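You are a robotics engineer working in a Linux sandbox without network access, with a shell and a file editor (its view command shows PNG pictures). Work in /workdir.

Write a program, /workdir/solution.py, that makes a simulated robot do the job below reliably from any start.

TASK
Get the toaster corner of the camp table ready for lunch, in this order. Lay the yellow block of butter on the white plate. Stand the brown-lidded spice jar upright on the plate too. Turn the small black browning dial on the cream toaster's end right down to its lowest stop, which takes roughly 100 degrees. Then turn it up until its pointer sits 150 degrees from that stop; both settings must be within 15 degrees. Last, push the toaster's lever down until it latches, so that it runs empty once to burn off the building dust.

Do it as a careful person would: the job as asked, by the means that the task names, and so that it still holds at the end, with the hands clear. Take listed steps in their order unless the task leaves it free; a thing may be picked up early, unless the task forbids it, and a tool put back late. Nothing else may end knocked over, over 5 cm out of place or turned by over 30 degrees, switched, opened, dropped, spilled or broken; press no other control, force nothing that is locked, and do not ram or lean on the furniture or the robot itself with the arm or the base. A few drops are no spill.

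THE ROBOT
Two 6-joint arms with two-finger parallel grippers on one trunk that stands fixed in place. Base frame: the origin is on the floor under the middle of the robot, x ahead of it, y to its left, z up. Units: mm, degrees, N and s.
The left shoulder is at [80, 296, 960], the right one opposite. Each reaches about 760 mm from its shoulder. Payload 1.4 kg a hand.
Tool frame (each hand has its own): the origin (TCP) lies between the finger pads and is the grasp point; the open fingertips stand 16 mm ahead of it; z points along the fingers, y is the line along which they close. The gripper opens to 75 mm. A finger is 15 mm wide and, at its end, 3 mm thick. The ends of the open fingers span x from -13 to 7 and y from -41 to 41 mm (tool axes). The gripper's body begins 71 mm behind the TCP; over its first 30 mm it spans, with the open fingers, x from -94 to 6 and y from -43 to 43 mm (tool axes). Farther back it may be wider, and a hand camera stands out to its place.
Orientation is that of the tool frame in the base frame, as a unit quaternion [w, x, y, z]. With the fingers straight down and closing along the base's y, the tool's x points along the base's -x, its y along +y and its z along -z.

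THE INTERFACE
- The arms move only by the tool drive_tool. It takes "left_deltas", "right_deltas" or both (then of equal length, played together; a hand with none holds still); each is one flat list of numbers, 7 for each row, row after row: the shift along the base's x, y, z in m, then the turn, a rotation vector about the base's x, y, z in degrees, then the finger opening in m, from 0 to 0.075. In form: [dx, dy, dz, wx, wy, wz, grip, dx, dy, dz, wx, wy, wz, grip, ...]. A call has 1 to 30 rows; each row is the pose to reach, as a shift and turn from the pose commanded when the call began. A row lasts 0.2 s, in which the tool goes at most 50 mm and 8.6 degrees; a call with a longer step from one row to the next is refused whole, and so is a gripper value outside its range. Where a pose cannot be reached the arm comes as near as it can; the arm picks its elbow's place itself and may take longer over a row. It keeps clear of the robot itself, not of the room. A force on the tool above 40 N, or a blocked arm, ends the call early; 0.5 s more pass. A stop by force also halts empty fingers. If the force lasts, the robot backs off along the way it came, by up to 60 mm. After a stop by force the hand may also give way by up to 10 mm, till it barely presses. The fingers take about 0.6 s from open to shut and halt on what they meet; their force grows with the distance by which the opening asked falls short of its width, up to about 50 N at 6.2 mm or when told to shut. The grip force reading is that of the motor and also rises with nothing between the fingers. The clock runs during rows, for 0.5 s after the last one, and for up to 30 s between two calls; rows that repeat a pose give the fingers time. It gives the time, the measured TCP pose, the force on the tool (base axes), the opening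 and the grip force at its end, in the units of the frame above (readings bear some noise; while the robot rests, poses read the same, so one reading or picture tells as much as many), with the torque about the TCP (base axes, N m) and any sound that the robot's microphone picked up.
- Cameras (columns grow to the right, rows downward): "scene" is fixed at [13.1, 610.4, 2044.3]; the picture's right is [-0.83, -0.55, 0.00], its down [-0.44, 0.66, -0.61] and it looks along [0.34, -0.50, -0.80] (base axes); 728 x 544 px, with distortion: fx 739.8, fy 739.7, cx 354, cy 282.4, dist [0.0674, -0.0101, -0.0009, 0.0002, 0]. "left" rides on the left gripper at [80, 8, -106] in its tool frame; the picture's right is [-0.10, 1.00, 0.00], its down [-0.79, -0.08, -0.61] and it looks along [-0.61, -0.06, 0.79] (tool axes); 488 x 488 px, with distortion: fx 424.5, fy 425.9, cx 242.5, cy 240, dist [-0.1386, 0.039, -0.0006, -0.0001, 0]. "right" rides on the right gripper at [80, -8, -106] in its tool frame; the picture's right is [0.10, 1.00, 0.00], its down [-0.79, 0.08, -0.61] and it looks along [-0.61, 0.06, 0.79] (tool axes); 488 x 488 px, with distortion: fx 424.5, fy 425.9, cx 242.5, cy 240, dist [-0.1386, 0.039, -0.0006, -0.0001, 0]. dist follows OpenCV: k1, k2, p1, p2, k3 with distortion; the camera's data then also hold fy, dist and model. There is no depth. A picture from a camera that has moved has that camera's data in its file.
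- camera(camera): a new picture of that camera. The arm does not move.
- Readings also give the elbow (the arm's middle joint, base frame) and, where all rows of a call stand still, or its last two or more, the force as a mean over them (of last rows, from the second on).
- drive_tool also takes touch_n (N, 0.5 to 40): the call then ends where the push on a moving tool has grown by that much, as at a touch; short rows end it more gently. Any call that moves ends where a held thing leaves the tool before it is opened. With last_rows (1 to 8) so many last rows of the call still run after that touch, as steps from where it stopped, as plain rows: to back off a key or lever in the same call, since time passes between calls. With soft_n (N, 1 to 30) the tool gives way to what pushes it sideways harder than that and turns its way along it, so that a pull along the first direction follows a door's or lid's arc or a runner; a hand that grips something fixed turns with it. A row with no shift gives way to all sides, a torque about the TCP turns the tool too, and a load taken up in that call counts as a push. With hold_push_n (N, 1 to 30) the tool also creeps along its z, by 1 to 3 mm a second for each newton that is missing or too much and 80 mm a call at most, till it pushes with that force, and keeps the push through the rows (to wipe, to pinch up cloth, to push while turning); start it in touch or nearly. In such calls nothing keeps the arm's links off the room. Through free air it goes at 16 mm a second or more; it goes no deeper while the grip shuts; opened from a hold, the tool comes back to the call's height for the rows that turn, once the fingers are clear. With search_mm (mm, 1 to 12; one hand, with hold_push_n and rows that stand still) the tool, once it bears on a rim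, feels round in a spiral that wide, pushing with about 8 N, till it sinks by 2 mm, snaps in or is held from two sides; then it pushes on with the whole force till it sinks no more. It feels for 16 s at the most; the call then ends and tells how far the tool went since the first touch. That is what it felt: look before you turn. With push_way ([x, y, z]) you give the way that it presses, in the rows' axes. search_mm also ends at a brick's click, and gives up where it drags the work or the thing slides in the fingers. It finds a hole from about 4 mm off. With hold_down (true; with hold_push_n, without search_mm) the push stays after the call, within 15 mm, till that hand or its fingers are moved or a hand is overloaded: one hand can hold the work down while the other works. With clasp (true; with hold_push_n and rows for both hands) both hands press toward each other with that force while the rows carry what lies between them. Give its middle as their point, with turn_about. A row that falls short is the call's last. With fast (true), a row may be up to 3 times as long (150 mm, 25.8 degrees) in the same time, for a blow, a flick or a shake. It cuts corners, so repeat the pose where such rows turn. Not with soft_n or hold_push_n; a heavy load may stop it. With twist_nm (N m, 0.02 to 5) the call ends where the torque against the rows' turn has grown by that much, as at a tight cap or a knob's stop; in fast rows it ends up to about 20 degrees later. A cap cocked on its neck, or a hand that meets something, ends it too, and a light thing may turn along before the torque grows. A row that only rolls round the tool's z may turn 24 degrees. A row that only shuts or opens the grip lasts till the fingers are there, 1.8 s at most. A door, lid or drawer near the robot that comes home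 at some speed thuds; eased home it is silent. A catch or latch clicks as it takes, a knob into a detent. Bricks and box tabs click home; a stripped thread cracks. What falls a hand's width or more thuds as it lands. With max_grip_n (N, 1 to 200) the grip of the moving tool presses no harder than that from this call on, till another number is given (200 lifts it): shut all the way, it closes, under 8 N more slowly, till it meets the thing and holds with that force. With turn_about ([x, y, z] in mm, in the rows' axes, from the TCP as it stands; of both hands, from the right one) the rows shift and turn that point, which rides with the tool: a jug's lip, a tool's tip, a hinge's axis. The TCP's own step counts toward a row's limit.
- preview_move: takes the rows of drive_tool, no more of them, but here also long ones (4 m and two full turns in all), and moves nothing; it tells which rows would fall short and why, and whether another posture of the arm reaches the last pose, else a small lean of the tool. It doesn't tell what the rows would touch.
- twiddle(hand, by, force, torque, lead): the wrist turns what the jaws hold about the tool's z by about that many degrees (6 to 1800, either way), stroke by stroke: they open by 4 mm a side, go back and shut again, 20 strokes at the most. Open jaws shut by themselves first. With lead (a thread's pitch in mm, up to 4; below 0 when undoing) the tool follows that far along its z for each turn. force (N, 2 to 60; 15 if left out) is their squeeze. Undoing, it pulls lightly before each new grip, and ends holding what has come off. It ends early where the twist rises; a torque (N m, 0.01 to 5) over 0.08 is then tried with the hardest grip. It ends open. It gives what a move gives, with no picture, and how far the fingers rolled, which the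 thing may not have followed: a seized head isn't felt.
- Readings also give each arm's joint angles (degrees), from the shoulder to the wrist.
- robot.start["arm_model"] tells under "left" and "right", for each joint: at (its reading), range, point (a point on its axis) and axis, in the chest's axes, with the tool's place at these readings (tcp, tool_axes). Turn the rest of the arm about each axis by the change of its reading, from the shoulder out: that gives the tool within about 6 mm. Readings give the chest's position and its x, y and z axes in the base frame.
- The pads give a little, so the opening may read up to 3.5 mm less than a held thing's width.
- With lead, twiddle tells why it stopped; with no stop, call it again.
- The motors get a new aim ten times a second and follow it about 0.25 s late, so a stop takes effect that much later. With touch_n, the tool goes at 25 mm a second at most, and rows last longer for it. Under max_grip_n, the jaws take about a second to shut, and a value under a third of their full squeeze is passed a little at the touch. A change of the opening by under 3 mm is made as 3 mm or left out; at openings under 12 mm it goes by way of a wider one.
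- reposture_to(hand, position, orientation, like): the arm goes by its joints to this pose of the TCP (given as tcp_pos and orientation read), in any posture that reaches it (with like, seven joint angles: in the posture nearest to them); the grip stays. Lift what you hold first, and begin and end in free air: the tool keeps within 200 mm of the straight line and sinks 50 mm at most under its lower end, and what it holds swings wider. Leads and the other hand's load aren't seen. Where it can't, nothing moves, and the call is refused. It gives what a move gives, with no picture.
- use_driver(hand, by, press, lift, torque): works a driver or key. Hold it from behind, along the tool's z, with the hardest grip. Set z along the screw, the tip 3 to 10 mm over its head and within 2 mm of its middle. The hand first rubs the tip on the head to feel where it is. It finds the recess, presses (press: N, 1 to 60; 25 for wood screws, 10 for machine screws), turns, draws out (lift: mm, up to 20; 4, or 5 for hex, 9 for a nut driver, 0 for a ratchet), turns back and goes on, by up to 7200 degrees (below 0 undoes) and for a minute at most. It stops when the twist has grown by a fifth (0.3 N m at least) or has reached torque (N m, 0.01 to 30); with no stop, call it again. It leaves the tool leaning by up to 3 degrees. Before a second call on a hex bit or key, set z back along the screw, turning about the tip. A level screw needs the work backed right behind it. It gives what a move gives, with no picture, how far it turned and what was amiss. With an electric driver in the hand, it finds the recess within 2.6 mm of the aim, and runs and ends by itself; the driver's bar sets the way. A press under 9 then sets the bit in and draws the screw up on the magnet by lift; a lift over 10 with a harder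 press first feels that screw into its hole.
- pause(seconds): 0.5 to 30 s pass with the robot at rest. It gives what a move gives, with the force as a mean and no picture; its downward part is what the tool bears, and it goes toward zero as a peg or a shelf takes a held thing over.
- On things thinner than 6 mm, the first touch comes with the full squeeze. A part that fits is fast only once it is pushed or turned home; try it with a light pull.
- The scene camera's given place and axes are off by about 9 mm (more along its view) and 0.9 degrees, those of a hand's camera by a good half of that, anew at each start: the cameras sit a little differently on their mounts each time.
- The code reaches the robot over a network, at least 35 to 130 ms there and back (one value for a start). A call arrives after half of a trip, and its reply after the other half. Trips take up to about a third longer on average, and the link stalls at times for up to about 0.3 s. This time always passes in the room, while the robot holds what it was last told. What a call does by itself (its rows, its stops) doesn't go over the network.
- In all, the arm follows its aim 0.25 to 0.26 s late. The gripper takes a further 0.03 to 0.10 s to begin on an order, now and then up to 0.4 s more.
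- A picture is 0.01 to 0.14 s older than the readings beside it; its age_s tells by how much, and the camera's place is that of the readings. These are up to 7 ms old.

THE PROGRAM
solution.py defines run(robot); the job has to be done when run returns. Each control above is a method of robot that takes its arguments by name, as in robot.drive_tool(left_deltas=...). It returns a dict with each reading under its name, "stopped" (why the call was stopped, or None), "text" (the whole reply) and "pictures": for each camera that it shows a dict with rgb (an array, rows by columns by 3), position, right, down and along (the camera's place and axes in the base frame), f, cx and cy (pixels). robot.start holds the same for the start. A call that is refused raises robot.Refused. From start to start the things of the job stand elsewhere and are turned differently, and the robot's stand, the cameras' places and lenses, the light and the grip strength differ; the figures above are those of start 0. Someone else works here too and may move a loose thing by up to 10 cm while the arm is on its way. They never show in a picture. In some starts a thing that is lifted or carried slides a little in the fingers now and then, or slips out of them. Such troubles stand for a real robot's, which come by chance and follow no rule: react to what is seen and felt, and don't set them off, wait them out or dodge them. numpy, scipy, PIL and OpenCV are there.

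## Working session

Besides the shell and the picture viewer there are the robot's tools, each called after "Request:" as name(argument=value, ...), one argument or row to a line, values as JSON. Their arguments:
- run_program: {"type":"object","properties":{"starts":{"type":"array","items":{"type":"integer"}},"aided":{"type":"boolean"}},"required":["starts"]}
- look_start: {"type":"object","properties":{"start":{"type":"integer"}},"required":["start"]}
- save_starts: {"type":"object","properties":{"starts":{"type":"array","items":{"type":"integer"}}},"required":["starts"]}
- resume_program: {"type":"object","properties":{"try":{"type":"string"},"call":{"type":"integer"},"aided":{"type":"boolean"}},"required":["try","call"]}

Start 0 reads:
time: 0.0
left_tcp_pos: [392.2, 223.0, 1042.0]
left_orientation: [0.252, 0.0, 0.966, -0.06]
left_wrist_force: [-0.4, 0.2, 0.7]
left_ft_torque: [0.04, -0.01, -0.02]
left_opening: 75.1
left_finger_force: 0.1
left_joint angles: [11.1, -2.1, 0.0, 95.0, 57.2, 88.9, 11.4]
left_elbow: [70.0, 298.0, 1223.9]
right_tcp_pos: [299.9, -242.2, 884.4]
right_orientation: [0.003, -0.004, 1.0, 0.002]
right_wrist_force: [-0.1, -0.3, -0.3]
right_ft_torque: [0.01, 0.0, 0.0]
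right_opening: 75.1
right_finger_force: 0.0
right_joint angles: [11.4, 7.7, 0.0, 118.6, 53.4, 89.8, 11.0]
right_elbow: [113.9, -289.2, 1222.0]
chest position: [0.0, -0.0, 960.2]
chest axes: [[1.0, 0.0, 0.0], [0.0, 1.0, 0.0], [0.0, 0.0, 1.0]]
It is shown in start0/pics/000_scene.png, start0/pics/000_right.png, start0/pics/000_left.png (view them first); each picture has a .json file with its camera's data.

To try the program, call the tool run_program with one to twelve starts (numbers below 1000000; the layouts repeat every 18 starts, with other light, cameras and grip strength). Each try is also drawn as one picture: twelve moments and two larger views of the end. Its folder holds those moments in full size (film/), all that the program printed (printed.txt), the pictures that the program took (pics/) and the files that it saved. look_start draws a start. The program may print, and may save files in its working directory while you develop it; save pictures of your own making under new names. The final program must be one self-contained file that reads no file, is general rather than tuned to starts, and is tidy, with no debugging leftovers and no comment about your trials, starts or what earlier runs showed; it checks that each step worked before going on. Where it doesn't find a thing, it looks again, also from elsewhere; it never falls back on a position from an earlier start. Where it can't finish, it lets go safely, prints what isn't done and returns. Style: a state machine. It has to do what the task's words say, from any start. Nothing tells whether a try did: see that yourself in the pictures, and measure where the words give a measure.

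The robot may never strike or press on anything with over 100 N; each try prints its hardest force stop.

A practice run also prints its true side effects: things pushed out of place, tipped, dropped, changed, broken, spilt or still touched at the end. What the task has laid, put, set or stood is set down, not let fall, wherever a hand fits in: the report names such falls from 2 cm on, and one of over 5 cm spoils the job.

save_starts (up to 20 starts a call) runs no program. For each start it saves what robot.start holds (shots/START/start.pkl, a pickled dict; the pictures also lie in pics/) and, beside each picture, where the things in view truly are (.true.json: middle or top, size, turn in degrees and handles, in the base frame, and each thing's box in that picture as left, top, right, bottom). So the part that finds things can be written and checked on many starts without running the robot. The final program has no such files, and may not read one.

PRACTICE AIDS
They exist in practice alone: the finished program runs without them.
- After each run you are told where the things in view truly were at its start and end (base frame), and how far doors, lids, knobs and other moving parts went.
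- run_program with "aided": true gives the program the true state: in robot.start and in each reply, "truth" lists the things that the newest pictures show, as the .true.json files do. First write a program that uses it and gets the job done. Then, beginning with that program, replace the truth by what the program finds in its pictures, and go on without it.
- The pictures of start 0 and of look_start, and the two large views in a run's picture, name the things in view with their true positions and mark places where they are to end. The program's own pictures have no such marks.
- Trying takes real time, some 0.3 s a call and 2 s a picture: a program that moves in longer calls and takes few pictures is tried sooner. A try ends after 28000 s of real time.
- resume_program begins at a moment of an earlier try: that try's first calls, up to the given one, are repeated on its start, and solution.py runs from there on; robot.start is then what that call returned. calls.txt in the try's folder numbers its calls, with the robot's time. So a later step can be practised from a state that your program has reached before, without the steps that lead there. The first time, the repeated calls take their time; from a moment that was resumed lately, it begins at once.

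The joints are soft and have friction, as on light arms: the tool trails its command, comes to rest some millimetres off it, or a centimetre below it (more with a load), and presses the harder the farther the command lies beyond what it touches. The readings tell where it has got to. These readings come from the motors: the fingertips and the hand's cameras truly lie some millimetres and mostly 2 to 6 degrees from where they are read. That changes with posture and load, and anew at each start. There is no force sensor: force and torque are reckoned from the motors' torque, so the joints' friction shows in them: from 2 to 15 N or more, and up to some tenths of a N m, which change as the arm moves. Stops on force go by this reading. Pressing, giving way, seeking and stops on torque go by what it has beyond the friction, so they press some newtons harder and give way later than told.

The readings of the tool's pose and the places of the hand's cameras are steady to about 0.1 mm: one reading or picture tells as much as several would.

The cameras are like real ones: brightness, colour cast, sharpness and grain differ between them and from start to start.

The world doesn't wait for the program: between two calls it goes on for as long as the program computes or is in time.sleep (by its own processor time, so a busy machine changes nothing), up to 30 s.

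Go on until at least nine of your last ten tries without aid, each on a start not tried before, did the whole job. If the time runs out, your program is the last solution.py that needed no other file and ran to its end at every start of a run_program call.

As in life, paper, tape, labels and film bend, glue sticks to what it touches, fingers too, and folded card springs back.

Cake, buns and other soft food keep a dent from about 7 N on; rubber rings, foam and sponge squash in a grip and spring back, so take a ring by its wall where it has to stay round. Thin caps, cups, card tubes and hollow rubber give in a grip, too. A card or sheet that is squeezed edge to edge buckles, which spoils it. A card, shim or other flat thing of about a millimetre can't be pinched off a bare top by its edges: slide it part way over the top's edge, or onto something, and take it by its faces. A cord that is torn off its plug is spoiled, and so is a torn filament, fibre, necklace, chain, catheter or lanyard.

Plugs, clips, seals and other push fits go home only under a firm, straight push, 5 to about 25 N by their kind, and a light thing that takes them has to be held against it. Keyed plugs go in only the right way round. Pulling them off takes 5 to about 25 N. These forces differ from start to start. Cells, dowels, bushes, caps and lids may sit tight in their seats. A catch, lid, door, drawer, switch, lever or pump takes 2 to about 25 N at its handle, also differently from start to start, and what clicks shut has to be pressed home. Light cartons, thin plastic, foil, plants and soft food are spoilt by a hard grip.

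```bash
cd /workdir; ls -laR . | head -50; cat start0/pics/*.json; nproc; free -g; python3 -c "import cv2, scipy, numpy; print(cv2.__version__, scipy.__version__, numpy.__version__)"; python3 --version; pip list 2>/dev/null
```

```text
.:
total 16
drwxr-xr-x  4 agent agent 4096 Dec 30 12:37 .
drwxr-xr-x 22 root  root  4096 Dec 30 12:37 ..
drwxr-xr-x  2 agent agent 4096 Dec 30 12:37 pics
drwxr-xr-x  3 agent agent 4096 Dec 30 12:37 start0

./pics:
total 8
drwxr-xr-x 2 agent agent 4096 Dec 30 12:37 .
drwxr-xr-x 4 agent agent 4096 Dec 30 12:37 ..

./start0:
total 12
drwxr-xr-x 3 agent agent 4096 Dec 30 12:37 .
drwxr-xr-x 4 agent agent 4096 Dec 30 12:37 ..
drwxr-xr-x 2 agent agent 4096 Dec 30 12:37 pics

./start0/pics:
total 1140
drwxr-xr-x 2 agent agent   4096 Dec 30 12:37 .
drwxr-xr-x 3 agent agent   4096 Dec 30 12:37 ..
-rw-r--r-- 1 agent agent    275 Jan  1  1970 000_left.json
-rw-r--r-- 1 agent agent 285124 Jan  1  1970 000_left.png
-rw-r--r-- 1 agent agent    273 Jan  1  1970 000_right.json
-rw-r--r-- 1 agent agent 235918 Jan  1  1970 000_right.png
-rw-r--r-- 1 agent agent    273 Jan  1  1970 000_scene.json
-rw-r--r-- 1 agent agent 619589 Jan  1  1970 000_scene.png
{"position": [270.6, 241.4, 1093.8], "right": [0.1142, 0.9911, -0.068], "down": [0.3873, 0.0187, 0.9218], "along": [0.9149, -0.1316, -0.3818], "f": 424.5, "cx": 242.5, "cy": 240.0, "fy": 425.9, "dist": [-0.1386, 0.039, -0.0006, -0.0001, 0], "model": "radial", "age_s": 0.039}{"position": [219.6, -251.5, 990.5], "right": [-0.1061, 0.9944, 0.0035], "down": [0.7837, 0.0815, 0.6157], "along": [0.612, 0.068, -0.7879], "f": 424.5, "cx": 242.5, "cy": 240.0, "fy": 425.9, "dist": [-0.1386, 0.039, -0.0006, -0.0001, 0], "model": "radial", "age_s": 0.043}{"position": [13.1, 610.4, 2044.3], "right": [-0.8325, -0.554, 0.0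], "down": [-0.441, 0.6628, -0.6052], "along": [0.3353, -0.5039, -0.7961], "f": 739.8, "cx": 354.0, "cy": 282.4, "fy": 739.7, "dist": [0.0674, -0.0101, -0.0009, 0.0002, 0], "model": "radial", "age_s": 0.103}2
               total        used        free      shared  buff/cache   available
Mem:               3           0           3           0           0           3
Swap:              0           0           0
4.12.0 1.16.1 2.3.5
Python 3.13.15
```

View /workdir/start0/pics/000_scene.png

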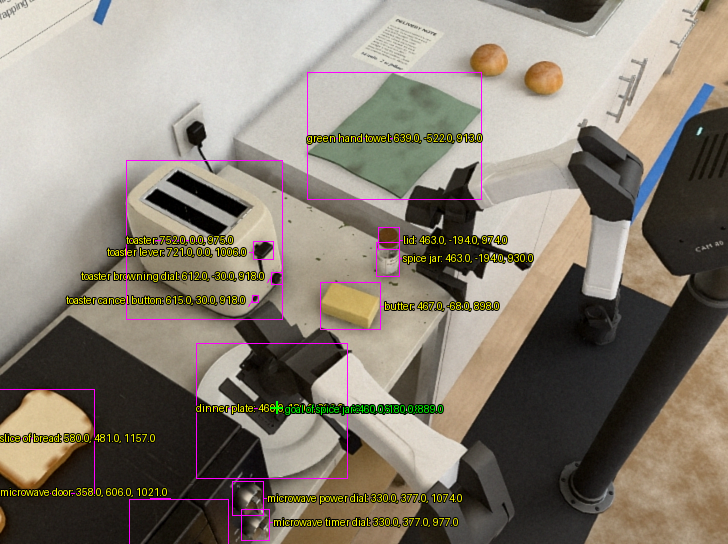

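View /workdir/start0/pics/000_right.png

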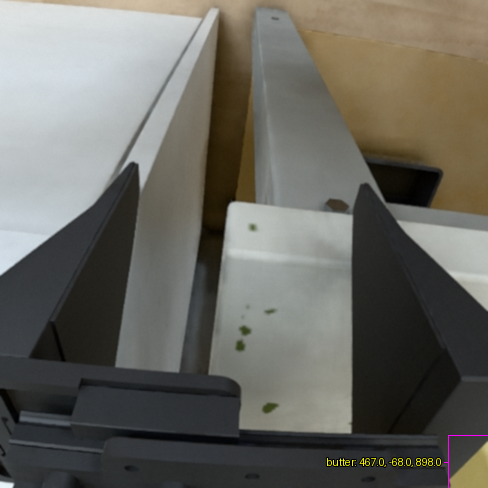

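View /workdir/start0/pics/000_left.png

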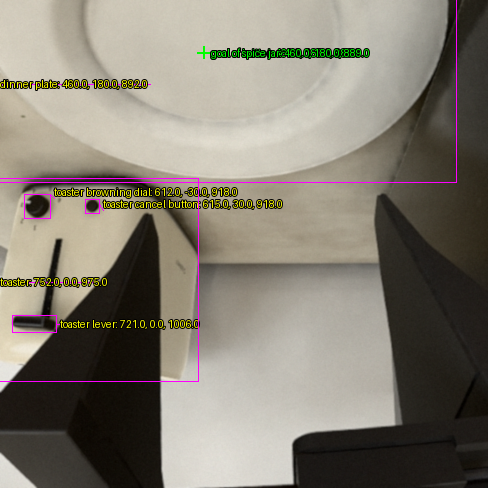

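Request:
save_starts(
  starts=[0,1,2,3,4,5,6,7,8,9,10,11,12,13,14,15,16,17],
)

```text
shots/0: start.pkl, pics/000_scene.true.json, pics/000_right.true.json, pics/000_left.true.json
shots/1: start.pkl, pics/000_scene.true.json, pics/000_right.true.json, pics/000_left.true.json
shots/2: start.pkl, pics/000_scene.true.json, pics/000_right.true.json, pics/000_left.true.json
shots/3: start.pkl, pics/000_scene.true.json, pics/000_right.true.json, pics/000_left.true.json
shots/4: start.pkl, pics/000_scene.true.json, pics/000_right.true.json, pics/000_left.true.json
shots/5: start.pkl, pics/000_scene.true.json, pics/000_right.true.json, pics/000_left.true.json
shots/6: start.pkl, pics/000_scene.true.json, pics/000_right.true.json, pics/000_left.true.json
shots/7: start.pkl, pics/000_scene.true.json, pics/000_right.true.json, pics/000_left.true.json
shots/8: start.pkl, pics/000_scene.true.json, pics/000_right.true.json, pics/000_left.true.json
shots/9: start.pkl, pics/000_scene.true.json, pics/000_right.true.json, pics/000_left.true.json
shots/10: start.pkl, pics/000_scene.true.json, pics/000_right.true.json, pics/000_left.true.json
shots/11: start.pkl, pics/000_scene.true.json, pics/000_right.true.json, pics/000_left.true.json
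shots/12: start.pkl, pics/000_scene.true.json, pics/000_right.true.json, pics/000_left.true.json
shots/13: start.pkl, pics/000_scene.true.json, pics/000_right.true.json, pics/000_left.true.json
shots/14: start.pkl, pics/000_scene.true.json, pics/000_right.true.json, pics/000_left.true.json
shots/15: start.pkl, pics/000_scene.true.json, pics/000_right.true.json, pics/000_left.true.json
shots/16: start.pkl, pics/000_scene.true.json, pics/000_right.true.json, pics/000_left.true.json
shots/17: start.pkl, pics/000_scene.true.json, pics/000_right.true.json, pics/000_left.true.json
```

```bash
cd /workdir; ls -R shots/0; cat shots/0/pics/000_scene.true.json; echo; python3 -c "
import pickle, pprint, numpy as np
d=pickle.load(open('shots/0/start.pkl','rb'))
for k,v in d.items():
    if k=='pictures':
        for c,p in v.items():
            print(c,{kk:(vv if kk!='rgb' else vv.shape) for kk,vv in p.items()})
    else:
        print(k, ':', v)
"
```

```text
shots/0:
pics
start.pkl

shots/0/pics:
000_left.json
000_left.png
000_left.true.json
000_right.json
000_right.png
000_right.true.json
000_scene.json
000_scene.png
000_scene.true.json
{"time_s": 0.0, "things": [{"name": "butter", "centre": [467.0, -68.0, 898.0], "size": [100.0, 55.0, 36.0], "yaw": -169.0, "tilt": 0, "foot_top_z": [880.0, 916.0], "box": [320, 282, 380, 329]}, {"name": "dinner plate", "centre": [460.0, 180.0, 892.0], "size": [270.0, 266.0, 25.0], "yaw": 180.0, "tilt": 0, "foot_top_z": [880.0, 905.0], "box": [196, 343, 347, 478]}, {"name": "spice jar", "centre": [463.0, -194.0, 930.0], "size": [43.0, 43.0, 100.0], "yaw": -106.0, "tilt": 0, "foot_top_z": [880.0, 980.0], "box": [376, 242, 399, 276]}, {"name": "toaster browning dial", "centre": [612.0, -30.0, 918.0], "handles": [[611.0, -30.0, 918.0]], "moves": "turns",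 "axis": [1.0, 0.0, 0.0], "pivot": [618.0, -30.0, 918.0], "now": 100.0, "shut_open": [0.0, 250.0], "box": [271, 272, 282, 284]}, {"name": "toaster lever", "centre": [721.0, 0.0, 1006.0], "handles": [[602.0, 0.0, 1043.0]], "moves": "slides", "axis": [0.0, 0.0, -1.0], "now": -0.0, "shut_open": [0.0, 76.0], "box": [253, 241, 273, 259]}, {"name": "microwave power dial", "centre": [330.0, 377.0, 1074.0], "handles": [[330.0, 377.0, 1074.0]], "moves": "turns", "axis": [1.0, 0.0, 0.0], "pivot": [344.0, 377.0, 1074.0], "now": 180.0, "shut_open": [0.0, 180.0], "box": [232, 481, 263, 515]}, {"name": "microwave timer dial", "centre": [330.0, 377.0, 977.0], "handles": [[330.0, 377.0, 977.0]], "moves": "turns", "axis": [1.0, 0.0, 0.0], "pivot": [344.0, 377.0, 977.0], "now": 0.0, "shut_open": [0.0, 300.0], "box": [241, 509, 269, 540]}, {"name": "lid", "centre": [463.0, -194.0, 974.0], "size": [39.0, 39.0, 18.0], "yaw": -106.0, "tilt": 0, "foot_top_z": [965.0, 983.0], "box": [378, 227, 399, 249]}, {"name": "toaster cancel button", "centre": [615.0, 30.0, 918.0], "handles": [[614.0, 30.0, 918.0]], "moves": "slides", "axis": [1.0, 0.0, 0.0], "now": -0.0, "shut_open": [0.0, 2.0], "box": [252, 295, 258, 302]}, {"name": "slice of bread", "centre": [580.0, 481.0, 1157.0], "corners": [[529.0, 435.0, 1160.0], [627.0, 432.0, 1157.0], [623.0, 534.0, 1161.0], [534.0, 532.0, 1160.0]], "top_z": 1163.0, "box": [-23, 389, 94, 493]}, {"name": "microwave door", "centre": [358.0, 606.0, 1021.0], "handles": [[306.0, 461.0, 1021.0]], "moves": "turns", "axis": [0.0, 0.0, -1.0], "pivot": [344.0, 778.0, 1015.0], "now": 0.0, "shut_open": [0.0, 100.0], "box": [129, 499, 228, 566]}, {"name": "toaster", "centre": [752.0, 0.0, 975.0], "size": [170.0, 270.0, 190.0], "yaw": -90.0, "tilt": 0, "foot_top_z": [880.0, 1070.0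], "box": [126, 160, 282, 319]}, {"name": "green hand towel", "centre": [639.0, -522.0, 913.0], "corners": [[517.0, -687.0, 913.0], [760.0, -690.0, 913.0], [768.0, -349.0, 913.0], [526.0, -346.0, 913.0]], "top_z": 915.0, "own_corners": [[768.0, -349.0, 913.0], [526.0, -346.0, 913.0], [517.0, -687.0, 913.0], [760.0, -690.0, 913.0]], "lies_open": 1.0, "box": [307, 72, 481, 199]}]}
stopped : None
text : time: 0.0
left_tcp_pos: [392.2, 223.0, 1042.0]
left_orientation: [0.252, 0.0, 0.966, -0.06]
left_wrist_force: [-0.4, 0.2, 0.7]
left_ft_torque: [0.04, -0.01, -0.02]
left_opening: 75.1
left_finger_force: 0.1
left_joint angles: [11.1, -2.1, 0.0, 95.0, 57.2, 88.9, 11.4]
left_elbow: [70.0, 298.0, 1223.9]
right_tcp_pos: [299.9, -242.2, 884.4]
right_orientation: [0.003, -0.004, 1.0, 0.002]
right_wrist_force: [-0.1, -0.3, -0.3]
right_ft_torque: [0.01, 0.0, 0.0]
right_opening: 75.1
right_finger_force: 0.0
right_joint angles: [11.4, 7.7, 0.0, 118.6, 53.4, 89.8, 11.0]
right_elbow: [113.9, -289.2, 1222.0]
chest position: [0.0, -0.0, 960.2]
chest axes: [[1.0, 0.0, 0.0], [0.0, 1.0, 0.0], [0.0, 0.0, 1.0]]
time : 0.0
left_tcp_pos : [392.2, 223.0, 1042.0]
left_orientation : [0.252, 0.0, 0.966, -0.06]
left_wrist_force : [-0.4, 0.2, 0.7]
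left_ft_torque : [0.04, -0.01, -0.02]
left_opening : 75.1
left_finger_force : 0.1
left_joint angles : [11.1, -2.1, 0.0, 95.0, 57.2, 88.9, 11.4]
left_elbow : [70.0, 298.0, 1223.9]
right_tcp_pos : [299.9, -242.2, 884.4]
right_orientation : [0.003, -0.004, 1.0, 0.002]
right_wrist_force : [-0.1, -0.3, -0.3]
right_ft_torque : [0.01, 0.0, 0.0]
right_opening : 75.1
right_finger_force : 0.0
right_joint angles : [11.4, 7.7, 0.0, 118.6, 53.4, 89.8, 11.0]
right_elbow : [113.9, -289.2, 1222.0]
chest position : [0.0, -0.0, 960.2]
chest axes : [[1.0, 0.0, 0.0], [0.0, 1.0, 0.0], [0.0, 0.0, 1.0]]
scene {'position': array([  13.1,  610.4, 2044.3]), 'right': array([-0.8325, -0.554 ,  0.    ]), 'down': array([-0.441 ,  0.6628, -0.6052]), 'along': array([ 0.3353, -0.5039, -0.7961]), 'f': 739.8, 'cx': 354.0, 'cy': 282.4, 'fy': 739.7, 'dist': array([ 0.0674, -0.0101, -0.0009,  0.0002,  0.    ]), 'model': 'radial', 'age_s': 0.103, 'rgb': (544, 728, 3)}
right {'position': array([ 219.6, -251.5,  990.5]), 'right': array([-0.1061,  0.9944,  0.0035]), 'down': array([0.7837, 0.0815, 0.6157]), 'along': array([ 0.612 ,  0.068 , -0.7879]), 'f': 424.5, 'cx': 242.5, 'cy': 240.0, 'fy': 425.9, 'dist': array([-1.386e-01,  3.900e-02, -6.000e-04, -1.000e-04,  0.000e+00]), 'model': 'radial', 'age_s': 0.043, 'rgb': (488, 488, 3)}
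left {'position': array([ 270.6,  241.4, 1093.8]), 'right': array([ 0.1142,  0.9911, -0.068 ]), 'down': array([0.3873, 0.0187, 0.9218]), 'along': array([ 0.9149, -0.1316, -0.3818]), 'f': 424.5, 'cx': 242.5, 'cy': 240.0, 'fy': 425.9, 'dist': array([-1.386e-01,  3.900e-02, -6.000e-04, -1.000e-04,  0.000e+00]), 'model': 'radial', 'age_s': 0.039, 'rgb': (488, 488, 3)}
arm_model : {'left': {'at': [11.05, -2.08, 0.0, 94.97, 57.15, 88.89, 11.39], 'range': [[-148.0, 173.0], [-88.0, 118.0], [0.0, 0.0], [2.0, 175.0], [-88.0, 88.0], [2.0, 178.0], [-118.0, 118.0]], 'point': [[60.0, 300.0, -40.9], [79.6, 296.1, 0.0], [79.6, 296.1, 0.0], [70.2, 298.0, 263.8], [313.3, 250.5, 311.4], [383.2, 236.9, 267.0], [366.8, 239.4, 216.7]], 'axis': [[0.0, 0.0, -1.0], [0.1917, 0.9815, 0.0], [0.0, 0.0, 0.0], [0.1917, 0.9815, 0.0], [0.1917, 0.9815, 0.0], [0.8503, -0.1661, 0.4994], [-0.4864, 0.1147, 0.8662]], 'slides': [False, False, False, False, False, False, False], 'tcp': [392.1, 223.0, 81.9], 'tool_axes': [[-0.8733, -0.0306, -0.4863], [0.0293, 0.9929, -0.115], [0.4864, -0.1147, -0.8662]]}, 'right': {'at': [11.45, 7.69, 0.0, 118.61, 53.4, 89.76, 10.96], 'range': [[-148.0, 173.0], [-88.0, 118.0], [0.0, 0.0], [2.0, 175.0], [-88.0, 88.0], [2.0, 178.0], [-118.0, 118.0]], 'point': [[60.0, -300.0, -40.9], [79.6, -296.0, 0.0], [79.6, -296.0, 0.0], [114.2, -289.0, 261.6], [342.5, -242.8, 164.9], [381.6, -234.9, 91.2], [343.1, -242.5, 55.6]], 'axis': [[0.0, 0.0, 1.0], [-0.1985, 0.9801, 0.0], [0.0, 0.0, 0.0], [-0.1985, 0.9801, 0.0], [-0.1985, 0.9801, 0.0], [-0.9801, -0.1985, -0.0053], [0.0043, 0.0051, -1.0]], 'slides': [False, False, False, False, False, False, False], 'tcp': [299.7, -242.2, -75.5], 'tool_axes': [[-1.0, -0.0085, -0.0044], [-0.0085, 1.0, 0.0051], [0.0043, 0.0051, -1.0]]}}
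```

```bash
cd /workdir; mkdir -p dev; cat > dev/summ.py <<'E'
import pickle, json, sys, numpy as np, cv2
starts=[int(a) for a in sys.argv[1:]]
for s in starts:
    d=pickle.load(open(f'shots/{s}/start.pkl','rb'))
    T={}
    for c in ['scene','left','right']:
        for t in json.load(open(f'shots/{s}/pics/000_{c}.true.json'))['things']: T.setdefault(t['name'],t)
    print('==',s,'L',d['left_tcp_pos'],d['left_orientation'],'R',d['right_tcp_pos'],d['right_orientation'],'chest',d['chest position'],'cam',d['pictures']['scene']['position'],d['pictures']['scene']['f'],d['pictures']['scene']['rgb'].shape)
    for n in ['butter','dinner plate','spice jar','lid','toaster']:
        t=T.get(n)
        print('   ',n,t and (t['centre'],t['size'],t['yaw'],t['foot_top_z']))
    for n in ['toaster browning dial','toaster lever','toaster cancel button','microwave power dial']:
        t=T.get(n)
        print('   ',n,t and (t['handles'],t['axis'],t['now'],t['shut_open']))
    print('    others',[ (n,T[n]['centre']) for n in T if not any(k in n for k in ['toaster','butter','plate','jar','lid','microwave'])])
E
python3 dev/summ.py $(seq 0 17)
cat > dev/mont.py <<'E'
import sys, cv2, numpy as np
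out=sys.argv[1]; cols=int(sys.argv[2]); sc=float(sys.argv[3]); fs=sys.argv[4:]
ims=[cv2.imread(f) for f in fs]
ims=[cv2.resize(i,None,fx=sc,fy=sc,interpolation=cv2.INTER_AREA if sc<1 else cv2.INTER_CUBIC) for i in ims]
H=max(i.shape[0] for i in ims);W=max(i.shape[1] for i in ims)
rows=(len(ims)+cols-1)//cols
M=np.zeros((rows*H,cols*W,3),np.uint8)
for k,(i,f) in enumerate(zip(ims,fs)):
    r,c=divmod(k,cols); M[r*H:r*H+i.shape[0],c*W:c*W+i.shape[1]]=i
    cv2.putText(M,f[-32:],(c*W+3,r*H+12),0,0.4,(0,0,255),1)
cv2.imwrite(out,M)
E
python3 dev/mont.py dev/m0.png 3 0.9 $(for s in 0 1 2 3 4 5; do echo shots/$s/pics/000_scene.png; done)
python3 dev/mont.py dev/m1.png 3 0.9 $(for s in 6 7 8 9 10 11; do echo shots/$s/pics/000_scene.png; done)
python3 dev/mont.py dev/m2.png 3 0.9 $(for s in 12 13 14 15 16 17; do echo shots/$s/pics/000_scene.png; done)
```

```text
== 0 L [392.2, 223.0, 1042.0] [0.252, 0.0, 0.966, -0.06] R [299.9, -242.2, 884.4] [0.003, -0.004, 1.0, 0.002] chest [0.0, -0.0, 960.2] cam [  13.1  610.4 2044.3] 739.8 (544, 728, 3)
    butter ([467.0, -68.0, 898.0], [100.0, 55.0, 36.0], -169.0, [880.0, 916.0])
    dinner plate ([460.0, 180.0, 892.0], [270.0, 266.0, 25.0], 180.0, [880.0, 905.0])
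    spice jar ([463.0, -194.0, 930.0], [43.0, 43.0, 100.0], -106.0, [880.0, 980.0])
    lid ([463.0, -194.0, 974.0], [39.0, 39.0, 18.0], -106.0, [965.0, 983.0])
    toaster ([752.0, 0.0, 975.0], [170.0, 270.0, 190.0], -90.0, [880.0, 1070.0])
    toaster browning dial ([[611.0, -30.0, 918.0]], [1.0, 0.0, 0.0], 100.0, [0.0, 250.0])
    toaster lever ([[602.0, 0.0, 1043.0]], [0.0, 0.0, -1.0], -0.0, [0.0, 76.0])
    toaster cancel button ([[614.0, 30.0, 918.0]], [1.0, 0.0, 0.0], -0.0, [0.0, 2.0])
    microwave power dial ([[330.0, 377.0, 1074.0]], [1.0, 0.0, 0.0], 180.0, [0.0, 180.0])
    others [('slice of bread', [580.0, 481.0, 1157.0]), ('green hand towel', [639.0, -522.0, 913.0])]
== 1 L [298.6, 244.3, 884.2] [0.0, 0.0, 1.0, -0.003] R [304.9, -302.7, 884.3] [-0.001, 0.001, 1.0, -0.004] chest [-0.1, -0.1, 960.0] cam [   7.4 -641.2 2022.7] 739.8 (544, 728, 3)
    butter ([546.0, -80.0, 898.0], [100.0, 55.0, 36.0], -129.0, [880.0, 916.0])
    dinner plate ([498.0, 170.0, 892.0], [270.0, 266.0, 25.0], 175.0, [880.0, 905.0])
    spice jar ([443.0, -101.0, 930.0], [43.0, 43.0, 100.0], 147.0, [880.0, 980.0])
    lid ([443.0, -101.0, 974.0], [39.0, 39.0, 18.0], 147.0, [965.0, 983.0])
    toaster None
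    toaster browning dial ([[661.0, -30.0, 918.0]], [1.0, 0.0, 0.0], 100.0, [0.0, 250.0])
    toaster lever ([[652.0, 0.0, 1043.0]], [0.0, 0.0, -1.0], -0.0, [0.0, 76.0])
    toaster cancel button ([[664.0, 30.0, 918.0]], [1.0, 0.0, 0.0], -0.0, [0.0, 2.0])
    microwave power dial ([[380.0, 377.0, 1074.0]], [1.0, 0.0, 0.0], 180.0, [0.0, 180.0])
    others [('green hand towel', [689.0, -522.0, 913.0])]
== 2 L [306.3, 300.0, 884.8] [0.002, 0.005, 1.0, 0.003] R [307.2, -302.7, 884.6] [0.004, 0.0, 1.0, -0.004] chest [0.0, -0.1, 960.1] cam [ 255.5  556.5 1779.7] 739.8 (544, 728, 3)
    butter ([453.0, -17.0, 898.0], [100.0, 55.0, 36.0], -126.0, [880.0, 916.0])
    dinner plate ([510.0, 230.0, 892.0], [270.0, 266.0, 25.0], 180.0, [880.0, 905.0])
    spice jar ([451.0, -152.0, 930.0], [43.0, 43.0, 100.0], -156.0, [880.0, 980.0])
    lid ([451.0, -152.0, 974.0], [39.0, 39.0, 18.0], -156.0, [965.0, 983.0])
    toaster None
    toaster browning dial ([[661.0, 20.0, 918.0]], [1.0, 0.0, 0.0], 100.0, [0.0, 250.0])
    toaster lever ([[652.0, 50.0, 1043.0]], [0.0, 0.0, -1.0], -0.0, [0.0, 76.0])
    toaster cancel button ([[664.0, 80.0, 918.0]], [1.0, 0.0, 0.0], -0.0, [0.0, 2.0])
    microwave power dial None
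    others [('green hand towel', [689.0, -472.0, 913.0])]
== 3 L [306.4, 300.2, 884.8] [0.002, 0.001, 1.0, -0.003] R [305.3, -298.8, 884.3] [0.0, -0.002, 1.0, 0.003] chest [0.0, 0.0, 960.0] cam [ 560.3 -505.3 1854.8] 739.8 (544, 728, 3)
    butter ([570.0, 25.0, 898.0], [100.0, 55.0, 36.0], 102.0, [880.0, 916.0])
    dinner plate ([560.0, 230.0, 892.0], [270.0, 266.0, 25.0], 180.0, [880.0, 905.0])
    spice jar ([482.0, -154.0, 930.0], [43.0, 43.0, 100.0], 131.0, [880.0, 980.0])
    lid ([482.0, -154.0, 974.0], [39.0, 39.0, 18.0], 131.0, [965.0, 983.0])
    toaster None
    toaster browning dial ([[711.0, 20.0, 918.0]], [1.0, 0.0, 0.0], 100.0, [0.0, 250.0])
    toaster lever ([[702.0, 50.0, 1043.0]], [0.0, 0.0, -1.0], -0.0, [0.0, 76.0])
    toaster cancel button None
    microwave power dial ([[430.0, 426.0, 1074.0]], [1.0, 0.0, 0.0], 180.0, [0.0, 180.0])
    others []
== 4 L [306.6, 299.3, 884.5] [0.003, 0.004, 1.0, 0.0] R [302.6, -302.4, 884.4] [-0.006, 0.0, 1.0, -0.003] chest [0.0, -0.1, 959.9] cam [ 282.5 -591.4 1688.9] 739.8 (544, 728, 3)
    butter ([439.0, -37.0, 898.0], [100.0, 55.0, 36.0], -13.0, [880.0, 916.0])
    dinner plate ([512.0, 184.0, 892.0], [270.0, 266.0, 25.0], 93.0, [880.0, 905.0])
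    spice jar ([543.0, -68.0, 930.0], [43.0, 43.0, 100.0], -31.0, [880.0, 980.0])
    lid ([543.0, -68.0, 974.0], [39.0, 39.0, 18.0], -31.0, [965.0, 983.0])
    toaster None
    toaster browning dial ([[661.0, 20.0, 918.0]], [1.0, 0.0, 0.0], 100.0, [0.0, 250.0])
    toaster lever ([[652.0, 50.0, 1043.0]], [0.0, 0.0, -1.0], -0.0, [0.0, 76.0])
    toaster cancel button ([[664.0, 80.0, 918.0]], [1.0, 0.0, 0.0], -0.0, [0.0, 2.0])
    microwave power dial ([[380.0, 426.0, 1074.0]], [1.0, 0.0, 0.0], 180.0, [0.0, 180.0])
    others []
== 5 L [307.7, 297.8, 1149.4] [0.249, 0.0, 0.969, -0.003] R [236.5, -463.0, 1034.9] [0.0, 0.003, 1.0, -0.005] chest [-0.0, -0.0, 959.9] cam [ 478.1  483.1 1796.9] 739.8 (544, 728, 3)
    butter ([435.0, -113.0, 898.0], [100.0, 55.0, 36.0], -56.0, [880.0, 916.0])
    dinner plate ([466.0, 120.0, 892.0], [270.0, 266.0, 25.0], 90.0, [880.0, 905.0])
    spice jar ([400.0, -242.0, 930.0], [43.0, 43.0, 100.0], -9.0, [880.0, 980.0])
    lid ([400.0, -242.0, 974.0], [39.0, 39.0, 18.0], -9.0, [965.0, 983.0])
    toaster None
    toaster browning dial ([[611.0, -80.0, 918.0]], [1.0, 0.0, 0.0], 100.0, [0.0, 250.0])
    toaster lever ([[602.0, -50.0, 1043.0]], [0.0, 0.0, -1.0], -0.0, [0.0, 76.0])
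    toaster cancel button None
    microwave power dial ([[330.0, 327.0, 1074.0]], [1.0, 0.0, 0.0], 180.0, [0.0, 180.0])
    others [('slice of bread', [538.0, 332.0, 1157.0]), ('green hand towel', [639.0, -572.0, 913.0])]
== 6 L [299.2, 245.2, 885.4] [0.001, 0.0, 1.0, 0.0] R [306.8, -301.9, 884.3] [0.003, 0.0, 1.0, -0.004] chest [0.1, -0.0, 960.0] cam [ 130.9 -680.4 2043.6] 739.8 (544, 728, 3)
    butter ([493.0, -107.0, 898.0], [100.0, 55.0, 36.0], 67.0, [880.0, 916.0])
    dinner plate ([473.0, 115.0, 892.0], [270.0, 266.0, 25.0], -3.0, [880.0, 905.0])
    spice jar ([518.0, -208.0, 930.0], [43.0, 43.0, 100.0], 145.0, [880.0, 980.0])
    lid ([518.0, -208.0, 974.0], [39.0, 39.0, 18.0], 145.0, [965.0, 983.0])
    toaster None
    toaster browning dial ([[661.0, -30.0, 918.0]], [1.0, 0.0, 0.0], 100.0, [0.0, 250.0])
    toaster lever ([[652.0, 0.0, 1043.0]], [0.0, 0.0, -1.0], -0.0, [0.0, 76.0])
    toaster cancel button ([[664.0, 30.0, 918.0]], [1.0, 0.0, 0.0], -0.0, [0.0, 2.0])
    microwave power dial ([[380.0, 377.0, 1074.0]], [1.0, 0.0, 0.0], 180.0, [0.0, 180.0])
    others [('green hand towel', [689.0, -522.0, 913.0])]
== 7 L [299.1, 244.5, 884.7] [0.002, 0.0, 1.0, -0.004] R [305.3, -299.0, 884.3] [0.0, -0.002, 1.0, 0.003] chest [0.0, -0.1, 960.0] cam [ 222.8 -655.7 1622.8] 738.3 (544, 728, 3)
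    butter ([557.0, -110.0, 898.0], [100.0, 55.0, 36.0], 168.0, [880.0, 916.0])
    dinner plate ([568.0, 109.0, 892.0], [270.0, 266.0, 25.0], 92.0, [880.0, 905.0])
    spice jar ([596.0, -247.0, 930.0], [43.0, 43.0, 100.0], 19.0, [880.0, 980.0])
    lid ([596.0, -247.0, 974.0], [39.0, 39.0, 18.0], 19.0, [965.0, 983.0])
    toaster None
    toaster browning dial ([[711.0, -80.0, 918.0]], [1.0, 0.0, 0.0], 100.0, [0.0, 250.0])
    toaster lever ([[702.0, -50.0, 1043.0]], [0.0, 0.0, -1.0], -0.0, [0.0, 76.0])
    toaster cancel button None
    microwave power dial ([[430.0, 327.0, 1074.0]], [1.0, 0.0, 0.0], 180.0, [0.0, 180.0])
    others [('slice of bread', [638.0, 329.0, 1157.0])]
== 8 L [306.4, 298.2, 885.1] [0.002, 0.004, 1.0, -0.003] R [307.9, -300.3, 884.4] [0.005, -0.001, 1.0, 0.004] chest [-0.0, -0.1, 960.1] cam [ 788.6  542.7 1771.2] 739.8 (544, 728, 3)
    butter ([472.0, 0.0, 898.0], [100.0, 55.0, 36.0], -153.0, [880.0, 916.0])
    dinner plate ([510.0, 230.0, 892.0], [270.0, 266.0, 25.0], 180.0, [880.0, 905.0])
    spice jar ([449.0, -130.0, 930.0], [43.0, 43.0, 100.0], 89.0, [880.0, 980.0])
    lid ([449.0, -130.0, 974.0], [39.0, 39.0, 18.0], 89.0, [965.0, 983.0])
    toaster None
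    toaster browning dial None
    toaster lever ([[652.0, 50.0, 1043.0]], [0.0, 0.0, -1.0], -0.0, [0.0, 76.0])
    toaster cancel button ([[664.0, 80.0, 918.0]], [1.0, 0.0, 0.0], -0.0, [0.0, 2.0])
    microwave power dial None
    others [('green hand towel', [689.0, -472.0, 913.0])]
== 9 L [307.5, 298.2, 1149.1] [0.248, 0.0, 0.969, -0.003] R [236.7, -462.9, 1034.4] [0.0, 0.003, 1.0, -0.004] chest [0.0, 0.1, 960.1] cam [ 342.4 -611.4 1815.8] 739.8 (544, 728, 3)
    butter ([366.0, -152.0, 898.0], [100.0, 55.0, 36.0], 36.0, [880.0, 916.0])
    dinner plate ([460.0, 130.0, 892.0], [270.0, 266.0, 25.0], 180.0, [880.0, 905.0])
    spice jar ([482.0, -211.0, 930.0], [43.0, 43.0, 100.0], -28.0, [880.0, 980.0])
    lid ([482.0, -211.0, 974.0], [39.0, 39.0, 18.0], -28.0, [965.0, 983.0])
    toaster None
    toaster browning dial ([[611.0, -80.0, 918.0]], [1.0, 0.0, 0.0], 100.0, [0.0, 250.0])
    toaster lever ([[602.0, -50.0, 1043.0]], [0.0, 0.0, -1.0], -0.0, [0.0, 76.0])
    toaster cancel button None
    microwave power dial ([[330.0, 327.0, 1074.0]], [1.0, 0.0, 0.0], 180.0, [0.0, 180.0])
    others [('slice of bread', [431.0, 431.0, 1157.0]), ('green hand towel', [639.0, -572.0, 913.0])]
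== 10 L [296.9, 244.4, 888.8] [-0.004, 0.001, 1.0, -0.004] R [306.4, -297.9, 884.3] [0.003, -0.004, 1.0, 0.003] chest [-0.1, -0.2, 960.1] cam [ 153.   577.5 1628.2] 556.6 (544, 728, 3)
    butter ([446.0, -58.0, 898.0], [100.0, 55.0, 36.0], -14.0, [880.0, 916.0])
    dinner plate ([472.0, 143.0, 892.0], [270.0, 266.0, 25.0], 2.0, [880.0, 905.0])
    spice jar ([547.0, -208.0, 930.0], [43.0, 43.0, 100.0], -108.0, [880.0, 980.0])
    lid ([547.0, -208.0, 974.0], [39.0, 39.0, 18.0], -108.0, [965.0, 983.0])
    toaster None
    toaster browning dial ([[661.0, -30.0, 918.0]], [1.0, 0.0, 0.0], 100.0, [0.0, 250.0])
    toaster lever ([[652.0, 0.0, 1043.0]], [0.0, 0.0, -1.0], -0.0, [0.0, 76.0])
    toaster cancel button ([[664.0, 30.0, 918.0]], [1.0, 0.0, 0.0], -0.0, [0.0, 2.0])
    microwave power dial ([[380.0, 377.0, 1074.0]], [1.0, 0.0, 0.0], 180.0, [0.0, 180.0])
    others [('slice of bread', [588.0, 414.0, 1157.0]), ('green hand towel', [689.0, -522.0, 913.0])]
== 11 L [308.7, 302.0, 885.7] [0.007, 0.0, 1.0, 0.002] R [307.3, -302.0, 884.8] [0.003, 0.0, 1.0, -0.003] chest [-0.1, 0.1, 959.8] cam [ 330.1  508.9 1793.5] 739.8 (544, 728, 3)
    butter ([538.0, -125.0, 898.0], [100.0, 55.0, 36.0], -29.0, [880.0, 916.0])
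    dinner plate ([495.0, 162.0, 892.0], [270.0, 266.0, 25.0], 91.0, [880.0, 905.0])
    spice jar ([438.0, -139.0, 930.0], [43.0, 43.0, 100.0], -136.0, [880.0, 980.0])
    lid ([438.0, -139.0, 974.0], [39.0, 39.0, 18.0], -136.0, [965.0, 983.0])
    toaster None
    toaster browning dial ([[661.0, 20.0, 918.0]], [1.0, 0.0, 0.0], 100.0, [0.0, 250.0])
    toaster lever ([[652.0, 50.0, 1043.0]], [0.0, 0.0, -1.0], -0.0, [0.0, 76.0])
    toaster cancel button ([[664.0, 80.0, 918.0]], [1.0, 0.0, 0.0], -0.0, [0.0, 2.0])
    microwave power dial None
    others [('green hand towel', [689.0, -472.0, 913.0])]
== 12 L [305.7, 298.3, 884.9] [0.001, 0.005, 1.0, -0.003] R [305.7, -300.4, 884.3] [0.001, 0.0, 1.0, 0.004] chest [0.2, -0.0, 960.0] cam [  34.4 -559.6 2094.6] 739.8 (544, 728, 3)
    butter ([460.0, 10.0, 898.0], [100.0, 55.0, 36.0], -78.0, [880.0, 916.0])
    dinner plate ([560.0, 230.0, 892.0], [270.0, 266.0, 25.0], 180.0, [880.0, 905.0])
    spice jar ([490.0, -148.0, 930.0], [43.0, 43.0, 100.0], -65.0, [880.0, 980.0])
    lid ([490.0, -148.0, 974.0], [39.0, 39.0, 18.0], -65.0, [965.0, 983.0])
    toaster None
    toaster browning dial ([[711.0, 20.0, 918.0]], [1.0, 0.0, 0.0], 100.0, [0.0, 250.0])
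    toaster lever ([[702.0, 50.0, 1043.0]], [0.0, 0.0, -1.0], -0.0, [0.0, 76.0])
    toaster cancel button None
    microwave power dial ([[430.0, 426.0, 1074.0]], [1.0, 0.0, 0.0], 180.0, [0.0, 180.0])
    others []
== 13 L [305.5, 299.5, 884.6] [0.0, 0.005, 1.0, 0.003] R [306.0, -298.9, 884.3] [0.001, -0.003, 1.0, 0.003] chest [0.1, -0.0, 960.1] cam [  97.6  550.  1702.3] 550.8 (544, 728, 3)
    butter ([456.0, 5.0, 898.0], [100.0, 55.0, 36.0], 122.0, [880.0, 916.0])
    dinner plate ([524.0, 221.0, 892.0], [270.0, 266.0, 25.0], -2.0, [880.0, 905.0])
    spice jar ([583.0, -8.0, 930.0], [43.0, 43.0, 100.0], -129.0, [880.0, 980.0])
    lid ([583.0, -8.0, 974.0], [39.0, 39.0, 18.0], -129.0, [965.0, 983.0])
    toaster None
    toaster browning dial ([[711.0, 20.0, 918.0]], [1.0, 0.0, 0.0], 100.0, [0.0, 250.0])
    toaster lever ([[702.0, 50.0, 1043.0]], [0.0, 0.0, -1.0], -0.0, [0.0, 76.0])
    toaster cancel button None
    microwave power dial ([[430.0, 426.0, 1074.0]], [1.0, 0.0, 0.0], 180.0, [0.0, 180.0])
    others [('slice of bread', [567.0, 531.0, 1157.0])]
== 14 L [305.6, 299.7, 1032.8] [0.0, 0.004, 1.0, 0.003] R [238.2, -461.7, 1034.4] [0.004, 0.003, 1.0, 0.0] chest [-0.0, -0.1, 960.0] cam [ 153.1 -695.6 1695.4] 739.8 (544, 728, 3)
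    butter ([466.0, 12.0, 898.0], [100.0, 55.0, 36.0], -13.0, [880.0, 916.0])
    dinner plate ([426.0, 234.0, 892.0], [270.0, 266.0, 25.0], -175.0, [880.0, 905.0])
    spice jar ([478.0, -73.0, 930.0], [43.0, 43.0, 100.0], 155.0, [880.0, 980.0])
    lid ([478.0, -73.0, 974.0], [39.0, 39.0, 18.0], 155.0, [965.0, 983.0])
    toaster None
    toaster browning dial ([[611.0, 20.0, 918.0]], [1.0, 0.0, 0.0], 100.0, [0.0, 250.0])
    toaster lever ([[602.0, 50.0, 1043.0]], [0.0, 0.0, -1.0], -0.0, [0.0, 76.0])
    toaster cancel button ([[614.0, 80.0, 918.0]], [1.0, 0.0, 0.0], -0.0, [0.0, 2.0])
    microwave power dial ([[330.0, 426.0, 1074.0]], [1.0, 0.0, 0.0], 180.0, [0.0, 180.0])
    others [('slice of bread', [608.0, 531.0, 1157.0]), ('green hand towel', [639.0, -472.0, 913.0])]
== 15 L [237.2, 462.1, 1034.3] [0.001, -0.003, 1.0, 0.002] R [308.3, -299.2, 885.1] [0.006, -0.003, 1.0, 0.003] chest [0.2, -0.0, 960.0] cam [ -25.  -715.1 1956.8] 739.8 (544, 728, 3)
    butter ([399.0, -98.0, 898.0], [100.0, 55.0, 36.0], -81.0, [880.0, 916.0])
    dinner plate ([510.0, 130.0, 892.0], [270.0, 266.0, 25.0], 180.0, [880.0, 905.0])
    spice jar ([533.0, -110.0, 930.0], [43.0, 43.0, 100.0], -68.0, [880.0, 980.0])
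    lid ([533.0, -110.0, 974.0], [39.0, 39.0, 18.0], -68.0, [965.0, 983.0])
    toaster None
    toaster browning dial ([[661.0, -80.0, 918.0]], [1.0, 0.0, 0.0], 100.0, [0.0, 250.0])
    toaster lever ([[652.0, -50.0, 1043.0]], [0.0, 0.0, -1.0], -0.0, [0.0, 76.0])
    toaster cancel button None
    microwave power dial ([[380.0, 327.0, 1074.0]], [1.0, 0.0, 0.0], 180.0, [0.0, 180.0])
    others [('slice of bread', [533.0, 431.0, 1157.0])]
== 16 L [235.9, 459.6, 1033.4] [-0.004, -0.004, 1.0, -0.005] R [306.8, -300.0, 884.2] [0.003, 0.0, 1.0, 0.003] chest [0.1, -0.0, 959.9] cam [ 292.1 -670.3 1607.8] 739.8 (544, 728, 3)
    butter ([487.0, -97.0, 898.0], [100.0, 55.0, 36.0], 95.0, [880.0, 916.0])
    dinner plate ([500.0, 123.0, 892.0], [270.0, 266.0, 25.0], 178.0, [880.0, 905.0])
    spice jar ([537.0, -207.0, 930.0], [43.0, 43.0, 100.0], 65.0, [880.0, 980.0])
    lid ([537.0, -207.0, 974.0], [39.0, 39.0, 18.0], 65.0, [965.0, 983.0])
    toaster None
    toaster browning dial ([[661.0, -80.0, 918.0]], [1.0, 0.0, 0.0], 100.0, [0.0, 250.0])
    toaster lever ([[652.0, -50.0, 1043.0]], [0.0, 0.0, -1.0], -0.0, [0.0, 76.0])
    toaster cancel button None
    microwave power dial ([[380.0, 327.0, 1074.0]], [1.0, 0.0, 0.0], 180.0, [0.0, 180.0])
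    others []
== 17 L [306.3, 299.7, 885.4] [0.003, 0.005, 1.0, 0.002] R [306.4, -302.3, 884.5] [0.001, 0.0, 1.0, -0.003] chest [0.0, 0.1, 959.8] cam [ 444.3 -632.5 1707.3] 739.8 (544, 728, 3)
    butter ([542.0, 11.0, 898.0], [100.0, 55.0, 36.0], -139.0, [880.0, 916.0])
    dinner plate ([510.0, 230.0, 892.0], [270.0, 266.0, 25.0], 180.0, [880.0, 905.0])
    spice jar ([426.0, -117.0, 930.0], [43.0, 43.0, 100.0], -4.0, [880.0, 980.0])
    lid ([426.0, -117.0, 974.0], [39.0, 39.0, 18.0], -4.0, [965.0, 983.0])
    toaster None
    toaster browning dial ([[661.0, 20.0, 918.0]], [1.0, 0.0, 0.0], 100.0, [0.0, 250.0])
    toaster lever ([[652.0, 50.0, 1043.0]], [0.0, 0.0, -1.0], -0.0, [0.0, 76.0])
    toaster cancel button ([[664.0, 80.0, 918.0]], [1.0, 0.0, 0.0], -0.0, [0.0, 2.0])
    microwave power dial ([[380.0, 426.0, 1074.0]], [1.0, 0.0, 0.0], 180.0, [0.0, 180.0])
    others [('slice of bread', [588.0, 418.0, 1157.0])]
```

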